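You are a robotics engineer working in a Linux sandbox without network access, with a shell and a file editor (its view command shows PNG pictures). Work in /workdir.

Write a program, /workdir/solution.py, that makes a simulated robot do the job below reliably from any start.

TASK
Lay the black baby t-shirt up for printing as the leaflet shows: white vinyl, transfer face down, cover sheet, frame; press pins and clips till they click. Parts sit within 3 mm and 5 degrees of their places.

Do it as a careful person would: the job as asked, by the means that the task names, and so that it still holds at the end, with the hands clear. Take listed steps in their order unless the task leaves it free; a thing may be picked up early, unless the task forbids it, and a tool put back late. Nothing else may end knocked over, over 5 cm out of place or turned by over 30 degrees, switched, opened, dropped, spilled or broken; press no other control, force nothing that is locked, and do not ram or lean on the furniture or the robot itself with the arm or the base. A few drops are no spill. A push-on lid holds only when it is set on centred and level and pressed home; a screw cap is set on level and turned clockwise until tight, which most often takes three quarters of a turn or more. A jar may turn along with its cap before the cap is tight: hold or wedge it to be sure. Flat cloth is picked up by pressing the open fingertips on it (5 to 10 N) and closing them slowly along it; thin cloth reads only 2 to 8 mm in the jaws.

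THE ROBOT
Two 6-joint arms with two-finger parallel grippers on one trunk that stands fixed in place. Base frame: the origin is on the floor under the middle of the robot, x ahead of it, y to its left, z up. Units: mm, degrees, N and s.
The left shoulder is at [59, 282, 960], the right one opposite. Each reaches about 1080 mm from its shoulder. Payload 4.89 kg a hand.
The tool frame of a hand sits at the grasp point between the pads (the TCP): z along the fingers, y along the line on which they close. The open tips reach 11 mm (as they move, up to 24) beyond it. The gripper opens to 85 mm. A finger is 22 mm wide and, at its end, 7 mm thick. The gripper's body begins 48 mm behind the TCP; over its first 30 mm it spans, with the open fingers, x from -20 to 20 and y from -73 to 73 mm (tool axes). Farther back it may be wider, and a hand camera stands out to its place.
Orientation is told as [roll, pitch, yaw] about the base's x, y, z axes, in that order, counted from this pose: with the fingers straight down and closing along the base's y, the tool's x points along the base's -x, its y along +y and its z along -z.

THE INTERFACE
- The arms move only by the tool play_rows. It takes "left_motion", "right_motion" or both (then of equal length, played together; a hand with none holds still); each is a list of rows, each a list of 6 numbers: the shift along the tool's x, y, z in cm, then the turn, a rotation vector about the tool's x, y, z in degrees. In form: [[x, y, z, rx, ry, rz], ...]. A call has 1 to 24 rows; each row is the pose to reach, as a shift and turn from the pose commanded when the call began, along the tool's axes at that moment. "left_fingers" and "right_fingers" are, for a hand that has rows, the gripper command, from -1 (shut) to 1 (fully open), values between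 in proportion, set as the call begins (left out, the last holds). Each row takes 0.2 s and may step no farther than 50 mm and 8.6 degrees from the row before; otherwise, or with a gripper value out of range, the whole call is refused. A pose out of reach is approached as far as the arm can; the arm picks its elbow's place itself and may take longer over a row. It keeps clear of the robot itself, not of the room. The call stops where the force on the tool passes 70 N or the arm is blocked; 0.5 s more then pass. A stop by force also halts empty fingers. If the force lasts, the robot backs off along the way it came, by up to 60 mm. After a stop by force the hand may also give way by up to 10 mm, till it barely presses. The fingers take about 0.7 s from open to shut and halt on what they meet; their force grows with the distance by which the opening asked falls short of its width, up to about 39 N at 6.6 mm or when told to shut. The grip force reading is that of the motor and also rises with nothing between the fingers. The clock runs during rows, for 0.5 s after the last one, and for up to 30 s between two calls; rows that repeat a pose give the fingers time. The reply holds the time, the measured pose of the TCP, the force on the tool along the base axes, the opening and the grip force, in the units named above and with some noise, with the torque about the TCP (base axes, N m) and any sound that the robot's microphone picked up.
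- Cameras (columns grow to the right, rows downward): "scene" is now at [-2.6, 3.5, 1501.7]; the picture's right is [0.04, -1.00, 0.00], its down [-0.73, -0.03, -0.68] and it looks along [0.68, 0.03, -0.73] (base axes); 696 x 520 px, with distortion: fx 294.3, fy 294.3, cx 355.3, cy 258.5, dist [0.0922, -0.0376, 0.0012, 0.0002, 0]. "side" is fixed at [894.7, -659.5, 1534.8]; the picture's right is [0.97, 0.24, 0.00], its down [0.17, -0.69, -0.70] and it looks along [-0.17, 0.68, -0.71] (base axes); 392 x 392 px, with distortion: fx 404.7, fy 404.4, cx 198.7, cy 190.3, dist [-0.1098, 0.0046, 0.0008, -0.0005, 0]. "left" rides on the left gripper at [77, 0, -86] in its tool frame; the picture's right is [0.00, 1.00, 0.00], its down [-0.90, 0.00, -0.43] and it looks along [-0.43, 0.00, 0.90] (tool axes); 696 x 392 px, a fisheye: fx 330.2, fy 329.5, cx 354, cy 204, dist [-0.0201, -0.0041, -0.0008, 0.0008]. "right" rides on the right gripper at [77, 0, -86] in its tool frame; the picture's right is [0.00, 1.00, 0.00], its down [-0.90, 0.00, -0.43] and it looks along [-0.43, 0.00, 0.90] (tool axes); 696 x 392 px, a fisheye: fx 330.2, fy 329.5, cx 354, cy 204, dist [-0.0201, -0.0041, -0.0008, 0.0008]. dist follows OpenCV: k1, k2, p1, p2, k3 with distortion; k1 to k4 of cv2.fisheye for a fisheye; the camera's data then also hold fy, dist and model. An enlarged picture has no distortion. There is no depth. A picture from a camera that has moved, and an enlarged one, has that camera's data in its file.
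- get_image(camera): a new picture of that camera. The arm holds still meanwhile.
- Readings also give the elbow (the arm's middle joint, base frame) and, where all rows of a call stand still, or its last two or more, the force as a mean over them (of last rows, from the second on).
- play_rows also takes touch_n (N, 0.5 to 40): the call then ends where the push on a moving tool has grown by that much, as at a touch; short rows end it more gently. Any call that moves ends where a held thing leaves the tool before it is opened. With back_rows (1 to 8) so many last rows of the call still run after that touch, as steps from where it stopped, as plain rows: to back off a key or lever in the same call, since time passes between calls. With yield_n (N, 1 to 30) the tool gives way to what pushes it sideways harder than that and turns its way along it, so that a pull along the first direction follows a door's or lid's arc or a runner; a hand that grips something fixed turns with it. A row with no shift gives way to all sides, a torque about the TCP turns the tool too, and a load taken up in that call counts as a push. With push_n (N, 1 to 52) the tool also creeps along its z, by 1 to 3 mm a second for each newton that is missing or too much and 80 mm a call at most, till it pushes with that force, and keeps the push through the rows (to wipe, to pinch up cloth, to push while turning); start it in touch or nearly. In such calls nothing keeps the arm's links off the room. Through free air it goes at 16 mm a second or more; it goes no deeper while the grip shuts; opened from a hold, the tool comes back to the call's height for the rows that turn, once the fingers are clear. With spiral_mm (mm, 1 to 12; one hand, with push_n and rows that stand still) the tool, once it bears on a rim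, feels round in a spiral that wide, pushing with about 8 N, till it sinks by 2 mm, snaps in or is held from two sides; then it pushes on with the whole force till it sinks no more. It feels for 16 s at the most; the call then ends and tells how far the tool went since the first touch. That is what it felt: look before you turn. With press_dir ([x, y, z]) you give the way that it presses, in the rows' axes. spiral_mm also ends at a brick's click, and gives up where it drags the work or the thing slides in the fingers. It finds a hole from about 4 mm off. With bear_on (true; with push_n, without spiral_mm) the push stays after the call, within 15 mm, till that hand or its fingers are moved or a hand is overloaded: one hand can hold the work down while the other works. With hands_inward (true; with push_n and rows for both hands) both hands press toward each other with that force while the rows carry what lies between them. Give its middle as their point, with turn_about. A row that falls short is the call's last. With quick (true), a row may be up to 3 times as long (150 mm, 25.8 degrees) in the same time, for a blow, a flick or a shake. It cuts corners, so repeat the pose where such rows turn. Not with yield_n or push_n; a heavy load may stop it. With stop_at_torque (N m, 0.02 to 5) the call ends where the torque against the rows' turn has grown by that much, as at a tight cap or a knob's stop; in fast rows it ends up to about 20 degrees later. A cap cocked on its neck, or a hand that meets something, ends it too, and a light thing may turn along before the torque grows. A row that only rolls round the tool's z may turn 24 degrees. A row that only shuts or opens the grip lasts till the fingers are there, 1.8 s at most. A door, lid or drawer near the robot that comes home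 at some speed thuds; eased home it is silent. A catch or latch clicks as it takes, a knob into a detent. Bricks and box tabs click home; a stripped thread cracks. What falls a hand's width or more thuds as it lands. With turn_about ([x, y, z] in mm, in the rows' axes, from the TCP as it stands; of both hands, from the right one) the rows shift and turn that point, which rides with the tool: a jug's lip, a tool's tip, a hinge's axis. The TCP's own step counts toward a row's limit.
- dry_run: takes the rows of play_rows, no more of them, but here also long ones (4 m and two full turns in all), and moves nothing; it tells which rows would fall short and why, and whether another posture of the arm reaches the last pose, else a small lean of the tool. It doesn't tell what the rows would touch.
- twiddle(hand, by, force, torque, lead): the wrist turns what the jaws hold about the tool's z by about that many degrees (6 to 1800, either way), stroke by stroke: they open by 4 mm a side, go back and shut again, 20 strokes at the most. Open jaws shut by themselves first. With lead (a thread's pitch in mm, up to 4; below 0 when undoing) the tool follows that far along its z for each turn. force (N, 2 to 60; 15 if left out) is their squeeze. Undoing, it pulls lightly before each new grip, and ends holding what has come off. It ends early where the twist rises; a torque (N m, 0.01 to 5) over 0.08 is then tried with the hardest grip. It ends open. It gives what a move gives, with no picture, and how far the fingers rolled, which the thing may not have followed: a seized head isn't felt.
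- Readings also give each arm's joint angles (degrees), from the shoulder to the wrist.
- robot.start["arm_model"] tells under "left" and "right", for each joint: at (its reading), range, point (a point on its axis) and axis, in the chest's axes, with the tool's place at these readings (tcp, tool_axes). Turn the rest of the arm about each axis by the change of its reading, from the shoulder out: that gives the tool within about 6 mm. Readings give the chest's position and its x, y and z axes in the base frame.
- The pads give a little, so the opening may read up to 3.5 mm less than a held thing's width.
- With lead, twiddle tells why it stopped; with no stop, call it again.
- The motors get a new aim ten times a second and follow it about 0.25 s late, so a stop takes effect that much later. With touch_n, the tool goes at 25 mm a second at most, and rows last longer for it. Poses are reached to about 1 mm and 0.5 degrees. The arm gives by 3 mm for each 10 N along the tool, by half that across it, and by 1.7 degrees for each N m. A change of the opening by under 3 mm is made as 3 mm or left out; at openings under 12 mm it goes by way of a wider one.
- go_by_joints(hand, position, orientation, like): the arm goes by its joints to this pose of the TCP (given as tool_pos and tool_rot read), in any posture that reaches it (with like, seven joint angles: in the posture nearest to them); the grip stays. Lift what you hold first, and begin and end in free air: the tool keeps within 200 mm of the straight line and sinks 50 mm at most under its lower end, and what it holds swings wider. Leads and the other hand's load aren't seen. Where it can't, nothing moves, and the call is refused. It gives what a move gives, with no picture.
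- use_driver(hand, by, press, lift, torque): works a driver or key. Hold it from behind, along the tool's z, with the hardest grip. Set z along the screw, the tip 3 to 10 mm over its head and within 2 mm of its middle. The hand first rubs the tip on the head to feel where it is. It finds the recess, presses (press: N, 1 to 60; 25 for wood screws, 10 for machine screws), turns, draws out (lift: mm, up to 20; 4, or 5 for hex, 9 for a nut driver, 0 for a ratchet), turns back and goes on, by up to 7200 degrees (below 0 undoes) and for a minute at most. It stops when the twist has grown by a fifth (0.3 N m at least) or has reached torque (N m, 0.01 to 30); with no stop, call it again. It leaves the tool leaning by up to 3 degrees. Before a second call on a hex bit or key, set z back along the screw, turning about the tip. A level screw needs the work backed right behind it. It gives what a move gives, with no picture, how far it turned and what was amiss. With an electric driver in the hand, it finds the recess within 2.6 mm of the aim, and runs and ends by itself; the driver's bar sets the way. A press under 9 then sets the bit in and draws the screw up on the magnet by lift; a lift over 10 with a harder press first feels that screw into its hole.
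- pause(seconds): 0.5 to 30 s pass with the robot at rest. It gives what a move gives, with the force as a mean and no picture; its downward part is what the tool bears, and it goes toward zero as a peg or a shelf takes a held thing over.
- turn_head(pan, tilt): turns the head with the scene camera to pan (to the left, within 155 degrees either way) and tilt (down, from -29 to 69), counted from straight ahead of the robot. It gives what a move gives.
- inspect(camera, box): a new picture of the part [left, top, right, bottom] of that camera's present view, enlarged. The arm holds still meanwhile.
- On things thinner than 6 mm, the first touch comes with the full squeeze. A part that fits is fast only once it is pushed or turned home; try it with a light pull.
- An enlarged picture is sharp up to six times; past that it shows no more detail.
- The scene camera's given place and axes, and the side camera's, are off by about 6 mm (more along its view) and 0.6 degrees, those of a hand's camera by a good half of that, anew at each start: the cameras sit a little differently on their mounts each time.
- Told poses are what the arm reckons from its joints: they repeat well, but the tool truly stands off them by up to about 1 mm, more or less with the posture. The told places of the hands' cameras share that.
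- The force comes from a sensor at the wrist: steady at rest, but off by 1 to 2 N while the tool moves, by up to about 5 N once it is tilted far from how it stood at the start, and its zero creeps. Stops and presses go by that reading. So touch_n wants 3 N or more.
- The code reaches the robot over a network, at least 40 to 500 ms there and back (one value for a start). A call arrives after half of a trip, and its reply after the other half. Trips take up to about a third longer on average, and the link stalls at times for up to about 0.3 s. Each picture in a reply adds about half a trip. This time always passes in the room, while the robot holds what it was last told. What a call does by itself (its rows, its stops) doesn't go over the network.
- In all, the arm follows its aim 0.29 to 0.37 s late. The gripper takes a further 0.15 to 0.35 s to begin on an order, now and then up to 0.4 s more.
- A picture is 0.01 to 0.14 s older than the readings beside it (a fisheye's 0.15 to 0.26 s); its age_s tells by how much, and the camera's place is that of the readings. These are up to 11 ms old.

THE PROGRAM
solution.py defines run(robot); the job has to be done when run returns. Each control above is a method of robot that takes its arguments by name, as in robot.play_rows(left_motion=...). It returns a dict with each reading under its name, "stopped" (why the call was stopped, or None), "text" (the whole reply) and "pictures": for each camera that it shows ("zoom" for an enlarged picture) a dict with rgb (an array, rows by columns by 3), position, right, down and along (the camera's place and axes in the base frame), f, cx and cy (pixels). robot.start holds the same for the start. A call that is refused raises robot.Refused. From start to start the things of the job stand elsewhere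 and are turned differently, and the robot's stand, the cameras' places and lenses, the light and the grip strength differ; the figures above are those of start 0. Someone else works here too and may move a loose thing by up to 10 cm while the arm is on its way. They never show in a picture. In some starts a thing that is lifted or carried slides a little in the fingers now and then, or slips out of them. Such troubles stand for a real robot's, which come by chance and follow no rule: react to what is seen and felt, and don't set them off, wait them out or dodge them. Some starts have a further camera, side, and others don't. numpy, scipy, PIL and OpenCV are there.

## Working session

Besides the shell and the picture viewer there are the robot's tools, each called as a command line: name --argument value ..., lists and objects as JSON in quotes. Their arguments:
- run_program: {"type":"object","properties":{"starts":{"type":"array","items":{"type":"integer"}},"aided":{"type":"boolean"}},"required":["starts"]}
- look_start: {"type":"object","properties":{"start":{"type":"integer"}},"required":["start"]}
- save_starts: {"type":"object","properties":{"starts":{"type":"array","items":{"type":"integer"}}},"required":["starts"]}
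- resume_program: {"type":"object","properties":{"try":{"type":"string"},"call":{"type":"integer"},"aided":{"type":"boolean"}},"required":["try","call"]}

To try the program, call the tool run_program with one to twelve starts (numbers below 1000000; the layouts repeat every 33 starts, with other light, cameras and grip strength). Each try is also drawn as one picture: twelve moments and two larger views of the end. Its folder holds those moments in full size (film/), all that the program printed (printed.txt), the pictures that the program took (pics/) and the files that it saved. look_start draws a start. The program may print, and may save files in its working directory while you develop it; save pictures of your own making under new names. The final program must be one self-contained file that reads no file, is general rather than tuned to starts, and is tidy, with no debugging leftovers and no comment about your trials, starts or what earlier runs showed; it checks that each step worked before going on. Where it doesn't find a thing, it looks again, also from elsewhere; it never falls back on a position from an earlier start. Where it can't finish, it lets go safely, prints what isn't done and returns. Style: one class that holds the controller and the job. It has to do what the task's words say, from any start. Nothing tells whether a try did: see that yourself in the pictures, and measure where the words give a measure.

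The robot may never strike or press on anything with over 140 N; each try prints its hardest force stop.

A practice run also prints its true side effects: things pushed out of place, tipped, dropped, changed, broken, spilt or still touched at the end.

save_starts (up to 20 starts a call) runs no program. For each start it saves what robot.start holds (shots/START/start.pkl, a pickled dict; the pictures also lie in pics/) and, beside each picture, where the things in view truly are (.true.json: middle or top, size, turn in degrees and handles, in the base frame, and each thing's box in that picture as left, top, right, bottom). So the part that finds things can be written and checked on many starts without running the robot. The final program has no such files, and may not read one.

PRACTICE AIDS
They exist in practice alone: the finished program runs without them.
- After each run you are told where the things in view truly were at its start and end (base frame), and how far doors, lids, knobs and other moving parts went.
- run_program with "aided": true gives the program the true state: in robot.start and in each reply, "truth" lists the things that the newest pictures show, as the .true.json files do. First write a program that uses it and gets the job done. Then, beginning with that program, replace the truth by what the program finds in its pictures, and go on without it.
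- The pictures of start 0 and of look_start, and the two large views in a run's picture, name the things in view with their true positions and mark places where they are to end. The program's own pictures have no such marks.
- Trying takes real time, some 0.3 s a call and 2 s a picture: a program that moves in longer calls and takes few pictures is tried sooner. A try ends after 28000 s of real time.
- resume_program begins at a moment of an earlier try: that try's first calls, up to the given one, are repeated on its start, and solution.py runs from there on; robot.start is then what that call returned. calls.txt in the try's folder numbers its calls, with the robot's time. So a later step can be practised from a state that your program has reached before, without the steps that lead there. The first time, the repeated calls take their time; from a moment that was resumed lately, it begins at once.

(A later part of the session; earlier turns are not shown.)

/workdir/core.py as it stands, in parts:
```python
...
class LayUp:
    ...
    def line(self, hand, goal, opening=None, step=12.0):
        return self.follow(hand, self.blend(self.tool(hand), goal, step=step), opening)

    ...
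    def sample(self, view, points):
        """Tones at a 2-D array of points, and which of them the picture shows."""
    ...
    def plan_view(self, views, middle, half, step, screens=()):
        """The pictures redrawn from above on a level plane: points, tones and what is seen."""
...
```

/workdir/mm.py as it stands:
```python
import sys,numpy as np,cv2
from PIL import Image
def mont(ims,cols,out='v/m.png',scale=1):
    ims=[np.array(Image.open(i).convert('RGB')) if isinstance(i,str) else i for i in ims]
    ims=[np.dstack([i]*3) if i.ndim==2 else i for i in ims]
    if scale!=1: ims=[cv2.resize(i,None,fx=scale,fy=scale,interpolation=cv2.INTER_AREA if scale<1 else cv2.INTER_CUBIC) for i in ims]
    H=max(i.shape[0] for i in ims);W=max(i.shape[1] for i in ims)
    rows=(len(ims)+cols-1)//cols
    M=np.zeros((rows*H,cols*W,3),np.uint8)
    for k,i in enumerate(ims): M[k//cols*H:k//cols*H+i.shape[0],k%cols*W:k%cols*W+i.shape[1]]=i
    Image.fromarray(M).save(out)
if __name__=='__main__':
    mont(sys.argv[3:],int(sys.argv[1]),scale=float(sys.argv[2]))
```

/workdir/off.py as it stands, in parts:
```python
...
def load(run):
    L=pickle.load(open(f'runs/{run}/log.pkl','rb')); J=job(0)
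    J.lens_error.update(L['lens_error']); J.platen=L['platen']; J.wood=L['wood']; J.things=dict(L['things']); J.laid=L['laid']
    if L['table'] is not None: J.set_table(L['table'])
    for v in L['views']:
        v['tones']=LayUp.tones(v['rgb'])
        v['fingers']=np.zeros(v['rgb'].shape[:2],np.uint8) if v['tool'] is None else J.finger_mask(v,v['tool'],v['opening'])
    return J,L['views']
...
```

run_program --starts '[1,3,7,12,15,18]'

```text
start 1: the program ran to its end; ended at 163 s after 69 calls; force stops 0; side effects: none; picture: runs/007_start1/film.png
truly, at the start (base frame, mm): silicone pad middle [731.0, 148.0, 732.0], turned -92.0 degrees; black baby t-shirt middle [1024.0, 151.0, 735.0], turned -39.0 degrees; white vinyl sheet middle [788.0, -326.0, 729.0], turned -92.0 degrees; sunrise transfer card middle [930.0, -322.0, 729.0], turned -91.0 degrees; brown cover sheet middle [649.0, -321.0, 729.0], turned -89.0 degrees; hold-down frame middle [912.0, -111.0, 732.0], turned -77.0 degrees; register pin middle [857.0, 72.0, 726.0], turned 148.0 degrees; register pin middle [650.0, -60.0, 726.0], turned -107.0 degrees; push clip middle [588.0, -12.0, 729.0], turned 118.0 degrees; push clip middle [602.0, -171.0, 729.0], turned -173.0 degrees; push clip middle [591.0, 215.0, 729.0], turned -112.0 degrees; push clip middle [559.0, -330.0, 729.0], turned 169.0 degrees; grooved post middle [850.0, -532.0, 802.0], turned -90.0 degrees; grooved post middle [912.0, -532.0, 802.0], turned -90.0 degrees; pin block middle [600.0, 115.0, 727.0], turned -90.0 degrees; microfibre cloth middle [732.0, 452.0, 903.0], its own corners [[608.0, 322.0, 903.0], [852.0, 326.0, 904.0], [850.0, 573.0, 903.0], [607.0, 569.0, 904.0]], 100% lying open
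truly, at the end (base frame, mm): silicone pad middle [731.0, 148.0, 732.0], turned -92.0 degrees; black baby t-shirt middle [1024.0, 151.0, 735.0], turned -39.0 degrees; white vinyl sheet middle [788.0, -326.0, 729.0], turned -92.0 degrees; sunrise transfer card middle [930.0, -322.0, 729.0], turned -91.0 degrees; brown cover sheet middle [649.0, -321.0, 729.0], turned -89.0 degrees; hold-down frame middle [912.0, -111.0, 732.0], turned -77.0 degrees; register pin middle [857.0, 72.0, 726.0], turned 148.0 degrees; register pin middle [650.0, -60.0, 726.0], turned -107.0 degrees; push clip middle [588.0, -12.0, 729.0], turned 118.0 degrees; push clip middle [602.0, -171.0, 729.0], turned -173.0 degrees; push clip middle [591.0, 215.0, 729.0], turned -112.0 degrees; push clip middle [559.0, -330.0, 729.0], turned 169.0 degrees; grooved post middle [850.0, -532.0, 802.0], turned -90.0 degrees; microfibre cloth middle [732.0, 452.0, 903.0], its own corners [[608.0, 322.0, 903.0], [852.0, 326.0, 904.0], [850.0, 573.0, 903.0], [607.0, 569.0, 904.0]], 100% lying open; grooved post middle [912.0, -532.0, 802.0], turned -90.0 degrees; leaflet middle [1076.0, -210.0, 865.0], turned -90.0 degrees
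[39 t=85] table [841.02 -99.98 720.62   0.02   0.  ] 0.7359900373599004
[39 t=85] left [ 733.02 -100.01  742.62  -89.98    0.  ] [-0.91  0.9  -4.97 -0.11 -0.08 -0.07]
[43 t=95]    >> stopped in row 11 (left hand): TOUCH
[43 t=95] touch [0.08 0.42 0.78] [ 0.  -0.2  0.7]
[44 t=97] right [ 732.02 -100.23  742.16  -90.09    0.  ] [ 0.3   0.59 -1.98 -0.12  0.25  0.33]
[51 t=117]    >> stopped in row 9 (right hand): TOUCH
[51 t=117] touch [ 0.01 -0.42  0.34] [ 0.2 -0.2  0.6]
cpu 4.100166386 wall 139.22447562217712

start 3: the program ran to its end; ended at 168 s after 70 calls; force stops 0; side effects: none; picture: runs/007_start3/film.png
truly, at the start (base frame, mm): silicone pad middle [781.0, 348.0, 732.0], turned -94.0 degrees; black baby t-shirt middle [1004.0, 346.0, 735.0], turned -118.0 degrees; white vinyl sheet middle [835.0, -98.0, 729.0], turned -93.0 degrees; sunrise transfer card middle [980.0, -122.0, 729.0], turned -91.0 degrees; brown cover sheet middle [686.0, -118.0, 729.0], turned -94.0 degrees; hold-down frame middle [976.0, 108.0, 732.0], turned -84.0 degrees; register pin middle [798.0, 226.0, 726.0], turned 61.0 degrees; register pin middle [642.0, 249.0, 726.0], turned 171.0 degrees; push clip middle [688.0, 137.0, 729.0], turned 63.0 degrees; push clip middle [737.0, 212.0, 729.0], turned -144.0 degrees; push clip middle [692.0, 76.0, 729.0], turned 35.0 degrees; push clip middle [694.0, 216.0, 729.0], turned 13.0 degrees; pin block middle [650.0, 315.0, 727.0], turned -90.0 degrees; microfibre cloth middle [782.0, 652.0, 903.0], its own corners [[658.0, 522.0, 903.0], [902.0, 526.0, 904.0], [900.0, 773.0, 903.0], [657.0, 769.0, 904.0]], 100% lying open; grooved post middle [900.0, -332.0, 802.0], turned -90.0 degrees; sponge middle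 [960.0, 540.0, 916.0]
truly, at the end (base frame, mm): silicone pad middle [781.0, 348.0, 732.0], turned -94.0 degrees; black baby t-shirt middle [1004.0, 346.0, 735.0], turned -118.0 degrees; white vinyl sheet middle [835.0, -98.0, 729.0], turned -93.0 degrees; sunrise transfer card middle [980.0, -122.0, 729.0], turned -91.0 degrees; brown cover sheet middle [686.0, -118.0, 729.0], turned -94.0 degrees; hold-down frame middle [976.0, 108.0, 732.0], turned -84.0 degrees; register pin middle [798.0, 226.0, 726.0], turned 61.0 degrees; register pin middle [642.0, 249.0, 726.0], turned 171.0 degrees; push clip middle [688.0, 137.0, 729.0], turned 63.0 degrees; push clip middle [737.0, 212.0, 729.0], turned -144.0 degrees; push clip middle [692.0, 76.0, 729.0], turned 35.0 degrees; push clip middle [694.0, 216.0, 729.0], turned 13.0 degrees; grooved post middle [900.0, -332.0, 802.0], turned -90.0 degrees; grooved post middle [962.0, -332.0, 802.0], turned -90.0 degrees; leaflet middle [1126.0, -10.0, 865.0], turned -90.0 degrees; pin block middle [650.0, 315.0, 727.0], turned -90.0 degrees
[40 t=90] table [889.86  99.88 720.37  -0.     0.  ] 0.818407960199005
[40 t=90] left [781.86  99.89 742.37 -90.     0.  ] [ 0.62  0.33  6.54  0.04 -0.22 -0.41]
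[44 t=99]    >> stopped in row 10 (left hand): TOUCH
[44 t=99] touch [-0.36  0.21  0.23] [-0.2  0.3  0.5]
[45 t=102] right [782.56  99.13 741.8  -90.16   0.  ] [-0.57 -1.24 -5.88 -0.29 -0.15 -0.19]
[52 t=122]    >> stopped in row 10 (right hand): TOUCH
[52 t=122] touch [ 0.29 -0.31  0.3 ] [-0.2  0.4  0.8]
cpu 4.085786198 wall 139.14874911308289

start 7: the program ran to its end; ended at 157 s after 69 calls; force stops 0; side effects: none; picture: runs/007_start7/film.png
truly, at the start (base frame, mm): silicone pad middle [784.0, 153.0, 732.0], turned -90.0 degrees; black baby t-shirt middle [1015.0, 206.0, 735.0], turned -43.0 degrees; white vinyl sheet middle [836.0, -289.0, 729.0], turned -87.0 degrees; sunrise transfer card middle [980.0, -272.0, 729.0], turned -91.0 degrees; brown cover sheet middle [693.0, -270.0, 729.0], turned -91.0 degrees; hold-down frame middle [957.0, -65.0, 732.0], turned 85.0 degrees; register pin middle [686.0, 28.0, 726.0], turned -43.0 degrees; register pin middle [629.0, -58.0, 726.0], turned -159.0 degrees; push clip middle [808.0, 255.0, 729.0], turned -62.0 degrees; push clip middle [654.0, 246.0, 729.0], turned 83.0 degrees; push clip middle [687.0, -22.0, 729.0], turned 63.0 degrees; push clip middle [600.0, -216.0, 729.0], turned 44.0 degrees; pin block middle [650.0, 165.0, 727.0], turned -90.0 degrees; microfibre cloth middle [782.0, 502.0, 903.0], its own corners [[658.0, 372.0, 903.0], [902.0, 376.0, 904.0], [900.0, 623.0, 903.0], [657.0, 619.0, 904.0]], 100% lying open
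truly, at the end (base frame, mm): silicone pad middle [784.0, 153.0, 732.0], turned -90.0 degrees; black baby t-shirt middle [1015.0, 206.0, 735.0], turned -43.0 degrees; white vinyl sheet middle [836.0, -289.0, 729.0], turned -87.0 degrees; sunrise transfer card middle [980.0, -272.0, 729.0], turned -91.0 degrees; brown cover sheet middle [693.0, -270.0, 729.0], turned -91.0 degrees; hold-down frame middle [957.0, -65.0, 732.0], turned 85.0 degrees; register pin middle [686.0, 28.0, 726.0], turned -43.0 degrees; register pin middle [629.0, -58.0, 726.0], turned -159.0 degrees; push clip middle [808.0, 255.0, 729.0], turned -62.0 degrees; push clip middle [654.0, 246.0, 729.0], turned 83.0 degrees; push clip middle [687.0, -22.0, 729.0], turned 63.0 degrees; push clip middle [600.0, -216.0, 729.0], turned 44.0 degrees; grooved post middle [900.0, -482.0, 802.0], turned -90.0 degrees; grooved post middle [962.0, -482.0, 802.0], turned -90.0 degrees; peg board middle [993.0, -482.0, 757.0], turned -90.0 degrees; grooved post middle [1024.0, -482.0, 802.0], turned -90.0 degrees
[39 t=81] table [888.83 -49.96 719.57  -0.02   0.  ] 0.7274436090225563
[39 t=81] left [780.83 -49.92 741.57 -90.02   0.  ] [ 0.87  0.18  2.53 -0.02 -0.3  -0.27]
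[43 t=90]    >> stopped in row 9 (left hand): TOUCH
[43 t=90] touch [-0.34  0.11  0.23] [-0.1  0.   0.4]
[44 t=92] right [782.34 -49.17 742.38 -90.04   0.  ] [ 2.88 -1.29 -3.87 -0.03 -0.1   0.21]
[51 t=112]    >> stopped in row 10 (right hand): TOUCH
[51 t=112] touch [-0.03 -0.45  0.22] [-0.6  0.7  0.7]
cpu 4.011457113 wall 135.94409227371216

start 12: the program ran to its end; ended at 167 s after 69 calls; force stops 0; side effects: none; picture: runs/007_start12/film.png
truly, at the start (base frame, mm): silicone pad middle [792.0, 194.0, 732.0], turned -87.0 degrees; black baby t-shirt middle [1000.0, 164.0, 735.0], turned -93.0 degrees; white vinyl sheet middle [842.0, -291.0, 729.0], turned -91.0 degrees; sunrise transfer card middle [980.0, -272.0, 729.0], turned -91.0 degrees; brown cover sheet middle [667.0, -252.0, 729.0], turned -68.0 degrees; hold-down frame middle [956.0, -61.0, 732.0], turned -85.0 degrees; register pin middle [612.0, 17.0, 726.0], turned 121.0 degrees; register pin middle [685.0, 249.0, 726.0], turned -69.0 degrees; push clip middle [691.0, 62.0, 729.0], turned -18.0 degrees; push clip middle [784.0, 60.0, 729.0], turned 104.0 degrees; push clip middle [679.0, -16.0, 729.0], turned 172.0 degrees; push clip middle [655.0, -108.0, 729.0], turned 118.0 degrees; pin block middle [650.0, 165.0, 727.0], turned -90.0 degrees; microfibre cloth middle [782.0, 502.0, 903.0], its own corners [[658.0, 372.0, 903.0], [902.0, 376.0, 904.0], [900.0, 623.0, 903.0], [657.0, 619.0, 904.0]], 100% lying open; sponge middle [960.0, 390.0, 916.0]
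truly, at the end (base frame, mm): silicone pad middle [792.0, 194.0, 732.0], turned -87.0 degrees; black baby t-shirt middle [1000.0, 164.0, 735.0], turned -93.0 degrees; white vinyl sheet middle [842.0, -291.0, 729.0], turned -91.0 degrees; sunrise transfer card middle [980.0, -272.0, 729.0], turned -91.0 degrees; brown cover sheet middle [667.0, -252.0, 729.0], turned -68.0 degrees; hold-down frame middle [956.0, -61.0, 732.0], turned -85.0 degrees; register pin middle [612.0, 17.0, 726.0], turned 121.0 degrees; register pin middle [685.0, 249.0, 726.0], turned -69.0 degrees; push clip middle [691.0, 62.0, 729.0], turned -18.0 degrees; push clip middle [784.0, 60.0, 729.0], turned 104.0 degrees; push clip middle [679.0, -16.0, 729.0], turned 172.0 degrees; push clip middle [655.0, -108.0, 729.0], turned 118.0 degrees; grooved post middle [900.0, -482.0, 802.0], turned -90.0 degrees; grooved post middle [962.0, -482.0, 802.0], turned -90.0 degrees; peg board middle [993.0, -482.0, 757.0], turned -90.0 degrees; grooved post middle [1024.0, -482.0, 802.0], turned -90.0 degrees
[39 t=87] table [888.5  -50.08 720.93  -0.07   0.  ] 0.7589006870705809
[39 t=87] left [780.5  -49.95 742.93 -90.07   0.  ] [ 1.48 -0.97  4.71 -0.03  0.04  0.08]
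[43 t=98]    >> stopped in row 12 (left hand): TOUCH
[43 t=98] touch [ 0.28  0.22 -0.33] [ 0.3 -0.2  0.2]
[44 t=100] right [782.1  -50.53 741.96 -90.1    0.  ] [ 5.08 -1.61  1.08 -0.32 -0.31 -0.36]
[51 t=120]    >> stopped in row 10 (right hand): TOUCH
[51 t=120] touch [0.13 0.47 0.44] [-0.6 -0.1  0.3]
cpu 3.866947824 wall 139.04263162612915

start 15: the program ran to its end; ended at 175 s after 69 calls; force stops 0; side effects: none; picture: runs/007_start15/film.png
truly, at the start (base frame, mm): silicone pad middle [720.0, 207.0, 732.0], turned -86.0 degrees; black baby t-shirt middle [984.0, 250.0, 735.0], turned -84.0 degrees; white vinyl sheet middle [786.0, -222.0, 729.0], turned -88.0 degrees; sunrise transfer card middle [926.0, -222.0, 729.0], turned -87.0 degrees; brown cover sheet middle [647.0, -212.0, 729.0], turned -89.0 degrees; hold-down frame middle [889.0, 20.0, 732.0], turned -87.0 degrees; register pin middle [621.0, -41.0, 726.0], turned 98.0 degrees; register pin middle [741.0, 119.0, 726.0], turned 180.0 degrees; push clip middle [828.0, 313.0, 729.0], turned 20.0 degrees; push clip middle [574.0, 12.0, 729.0], turned 65.0 degrees; push clip middle [605.0, 87.0, 729.0], turned 60.0 degrees; push clip middle [604.0, 284.0, 729.0], turned -30.0 degrees; microfibre cloth middle [732.0, 552.0, 903.0], its own corners [[608.0, 422.0, 903.0], [852.0, 426.0, 904.0], [850.0, 673.0, 903.0], [607.0, 669.0, 904.0]], 100% lying open; sponge middle [910.0, 440.0, 916.0]; grooved post middle [850.0, -432.0, 802.0], turned -90.0 degrees; pin block middle [600.0, 215.0, 727.0], turned -90.0 degrees
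truly, at the end (base frame, mm): silicone pad middle [720.0, 207.0, 732.0], turned -86.0 degrees; black baby t-shirt middle [984.0, 250.0, 735.0], turned -84.0 degrees; white vinyl sheet middle [786.0, -222.0, 729.0], turned -88.0 degrees; sunrise transfer card middle [926.0, -222.0, 729.0], turned -87.0 degrees; brown cover sheet middle [647.0, -212.0, 729.0], turned -89.0 degrees; hold-down frame middle [889.0, 20.0, 732.0], turned -87.0 degrees; register pin middle [621.0, -41.0, 726.0], turned 98.0 degrees; register pin middle [741.0, 119.0, 726.0], turned 180.0 degrees; push clip middle [828.0, 313.0, 729.0], turned 20.0 degrees; push clip middle [574.0, 12.0, 729.0], turned 65.0 degrees; push clip middle [605.0, 87.0, 729.0], turned 60.0 degrees; push clip middle [604.0, 284.0, 729.0], turned -30.0 degrees; grooved post middle [850.0, -432.0, 802.0], turned -90.0 degrees; grooved post middle [912.0, -432.0, 802.0], turned -90.0 degrees; leaflet middle [1076.0, -110.0, 865.0], turned -90.0 degrees; grooved post middle [974.0, -432.0, 802.0], turned -90.0 degrees
[39 t=92] table [840.41  -0.36 720.68   0.05   0.  ] 0.8333333333333334
[39 t=92] left [732.41  -0.45 742.68 -89.95   0.  ] [-3.56 -2.01  1.12  0.21  0.06  0.04]
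[43 t=102]    >> stopped in row 9 (left hand): TOUCH
[43 t=102] touch [-0.09 -0.13  0.42] [0.3 0.5 0.6]
[44 t=105] right [732.51  -0.02 742.67 -89.99   0.  ] [-1.53  1.65 -1.39  0.03  0.02  0.16]
[51 t=126]    >> stopped in row 10 (right hand): TOUCH
[51 t=126] touch [ 0.18 -0.08  0.33] [0.  0.3 0.7]
cpu 4.061610307 wall 141.64607071876526

start 18: the program ran to its end; ended at 167 s after 70 calls; force stops 0; side effects: none; picture: runs/007_start18/film.png
truly, at the start (base frame, mm): silicone pad middle [783.0, 159.0, 732.0], turned -90.0 degrees; black baby t-shirt middle [988.0, 144.0, 735.0], turned -92.0 degrees; white vinyl sheet middle [836.0, -322.0, 729.0], turned -88.0 degrees; sunrise transfer card middle [980.0, -322.0, 729.0], turned -91.0 degrees; brown cover sheet middle [689.0, -321.0, 729.0], turned -95.0 degrees; hold-down frame middle [959.0, -96.0, 732.0], turned -76.0 degrees; register pin middle [674.0, -10.0, 726.0], turned 69.0 degrees; register pin middle [611.0, -197.0, 726.0], turned -145.0 degrees; push clip middle [823.0, 33.0, 729.0], turned -54.0 degrees; push clip middle [626.0, -62.0, 729.0], turned -124.0 degrees; push clip middle [849.0, -212.0, 729.0], turned 63.0 degrees; push clip middle [686.0, 42.0, 729.0], turned -9.0 degrees; microfibre cloth middle [782.0, 452.0, 903.0], its own corners [[658.0, 322.0, 903.0], [902.0, 326.0, 904.0], [900.0, 573.0, 903.0], [657.0, 569.0, 904.0]], 100% lying open; pin block middle [650.0, 115.0, 727.0], turned -90.0 degrees; sponge middle [960.0, 340.0, 916.0]; grooved post middle [900.0, -532.0, 802.0], turned -90.0 degrees
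truly, at the end (base frame, mm): silicone pad middle [783.0, 159.0, 732.0], turned -90.0 degrees; black baby t-shirt middle [988.0, 144.0, 735.0], turned -92.0 degrees; white vinyl sheet middle [836.0, -322.0, 729.0], turned -88.0 degrees; sunrise transfer card middle [980.0, -322.0, 729.0], turned -91.0 degrees; brown cover sheet middle [689.0, -321.0, 729.0], turned -95.0 degrees; hold-down frame middle [959.0, -96.0, 732.0], turned -76.0 degrees; register pin middle [674.0, -10.0, 726.0], turned 69.0 degrees; register pin middle [611.0, -197.0, 726.0], turned -145.0 degrees; push clip middle [823.0, 33.0, 729.0], turned -54.0 degrees; push clip middle [626.0, -62.0, 729.0], turned -124.0 degrees; push clip middle [849.0, -212.0, 729.0], turned 63.0 degrees; push clip middle [686.0, 42.0, 729.0], turned -9.0 degrees; grooved post middle [900.0, -532.0, 802.0], turned -90.0 degrees; leaflet middle [1126.0, -210.0, 865.0], turned -90.0 degrees; grooved post middle [962.0, -532.0, 802.0], turned -90.0 degrees; grooved post middle [1024.0, -532.0, 802.0], turned -90.0 degrees
[39 t=87] table [890.72 -99.25 720.01  -0.     0.  ] 0.8258426966292135
[39 t=87] left [782.72 -99.24 742.01 -90.     0.  ] [ 1.43 -1.1  -0.75 -0.08 -0.3   0.38]
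[43 t=96]    >> stopped in row 10 (left hand): TOUCH
[43 t=96] touch [0.68 0.54 0.19] [-0.3 -0.2  0.9]
[44 t=99] right [ 781.3  -100.89  742.47  -90.07    0.  ] [-0.82 -0.69  2.77  0.27  0.04 -0.16]
[51 t=119]    >> stopped in row 11 (right hand): TOUCH
[51 t=119] touch [-0.28  0.36 -0.17] [0.7 0.  0. ]
cpu 4.110233576 wall 142.72953987121582
```

```bash
cd /workdir && cat >> off.py <<'E'
def rgbplan(J,views,middle,half,step,screens=()):
    vs=[dict(v,tones=v['rgb'].astype(np.float32),wood=np.zeros(3)) for v in views]
    g,t,s=J.plan_view(vs,middle,half,step,screens); return g,np.clip(t,0,255).astype(np.uint8)
def truth(s):
    import json,glob
    out=[]
    for f in glob.glob(f'shots/{s}/**/*.true.json',recursive=True):
        d=json.load(open(f)); d=d if isinstance(d,list) else d.get('things',d)
        for t in d:
            if not any(t['name']==o['name'] and t.get('middle')==o.get('middle') for o in out): out.append(t)
    return out
E
python3 - <<'E'
from off import *
ims=[]
for r in ('007_start1','007_start12'):
    J,V=load(r); S=V[-6:]
    g,im=rgbplan(J,S,J.table[:3,3],(310,360),.9,J.furniture); ims.append(im)
mont(ims,2)
print(truth(1)[:2])
E
```

```text
[{'name': 'silicone pad', 'centre': [731.0, 148.0, 732.0], 'size': [124.0, 163.0, 24.0], 'yaw': -92.0, 'tilt': 0, 'foot_top_z': [720.0, 744.0], 'box': [164, 280, 247, 343]}, {'name': 'black baby t-shirt', 'centre': [1024.0, 151.0, 735.0], 'size': [168.0, 171.0, 30.0], 'yaw': -39.0, 'tilt': 0, 'foot_top_z': [720.0, 750.0], 'box': [38, 244, 123, 305]}]
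```

View /workdir/v/m.png

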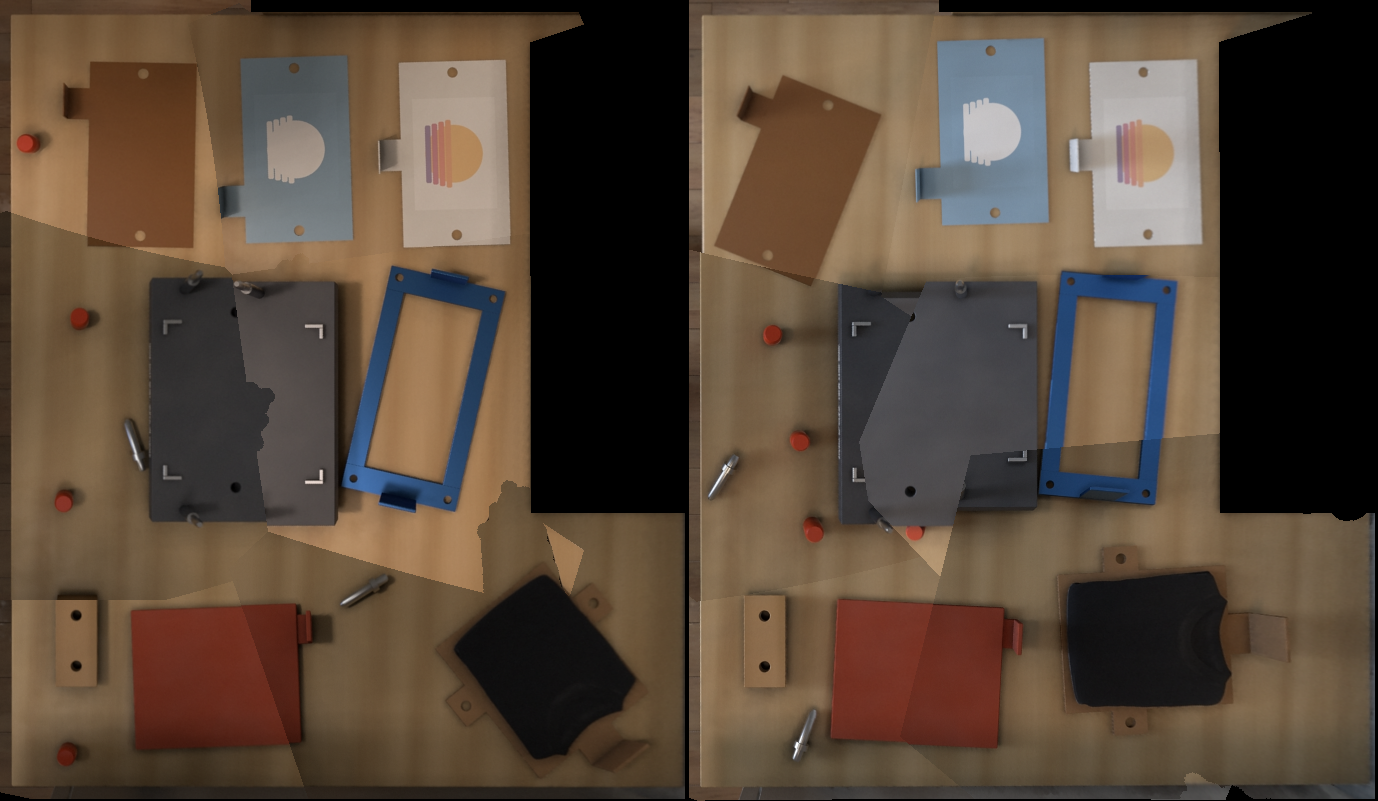

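```bash
cd /workdir && python3 - <<'E'
from off import *
ims=[]
for s in (1,3,7,12,15,18):
    J,V=load(f'007_start{s}'); S=V[-6:]
    for t in truth(s):
        if t['name']=='register pin':
            c=np.array(t['centre'])
            vs=sorted(S,key=lambda v:np.linalg.norm(v['told'][:3,3]-c))
            k=0
            for v in vs:
                if not J.sample(v,c[None,None])[1].all(): continue
                g,im=rgbplan(J,[v],c,34,.4); im=np.clip(im*(130/np.median(im[...,1])),0,255).astype(np.uint8)
                a=np.radians(t['yaw']); cv2.line(im,(20,20),(int(20+18*np.cos(a)),int(20+18*np.sin(a))),(0,255,0)); cv2.circle(im,(20,20),2,(0,255,0))
                ims.append(im); k+=1
                if k==2: break
mont(ims,8)
E
```

```text
(no output)
```

View /workdir/v/m.png

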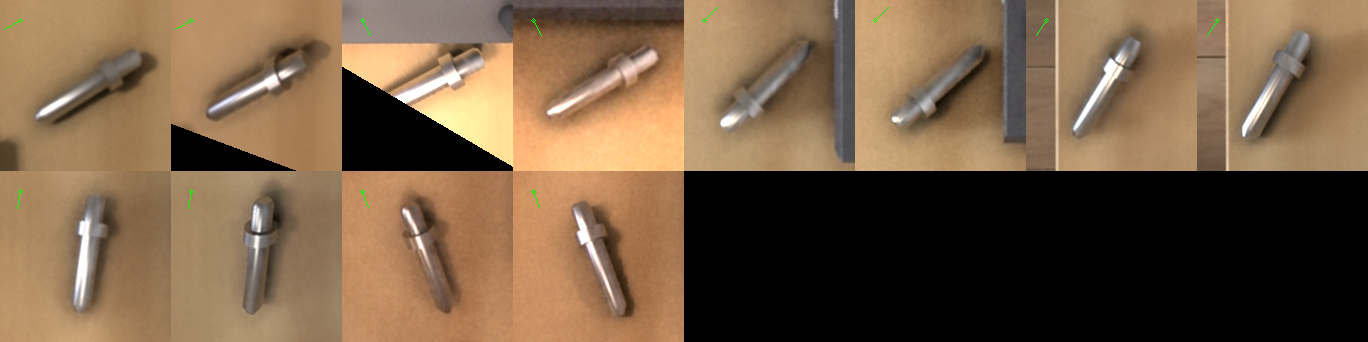

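```bash
cd /workdir && sed -i "s/t.get('middle')==o.get('middle')/t.get('centre')==o.get('centre')/" off.py && python3 - <<'E'
from off import *
ims=[]
for s in (1,3,7,12,15,18):
    J,V=load(f'007_start{s}'); S=V[-6:]
    for t in truth(s):
        if t['name']=='register pin':
            c=np.array(t['centre'])
            vs=sorted(S,key=lambda v:np.linalg.norm(v['told'][:3,3]-c))
            for v in vs:
                if not J.sample(v,c+np.array([[[-25,-25,0],[25,25,0],[-25,25,0],[25,-25,0]]]))[1].all(): continue
                g,im=rgbplan(J,[v],c,34,.45); im=np.clip(im*(130/np.median(im[...,1])),0,255).astype(np.uint8)
                g,tn,seen=J.plan_view([v],c,34,.45); tn-=np.median(tn[seen],0)
                e=tn[...,1]-.5*tn[...,0]
                ims+=[im,np.clip(e*600+30,0,255).astype(np.uint8)]; break
mont(ims,8)
E
```

```text
(no output)
```

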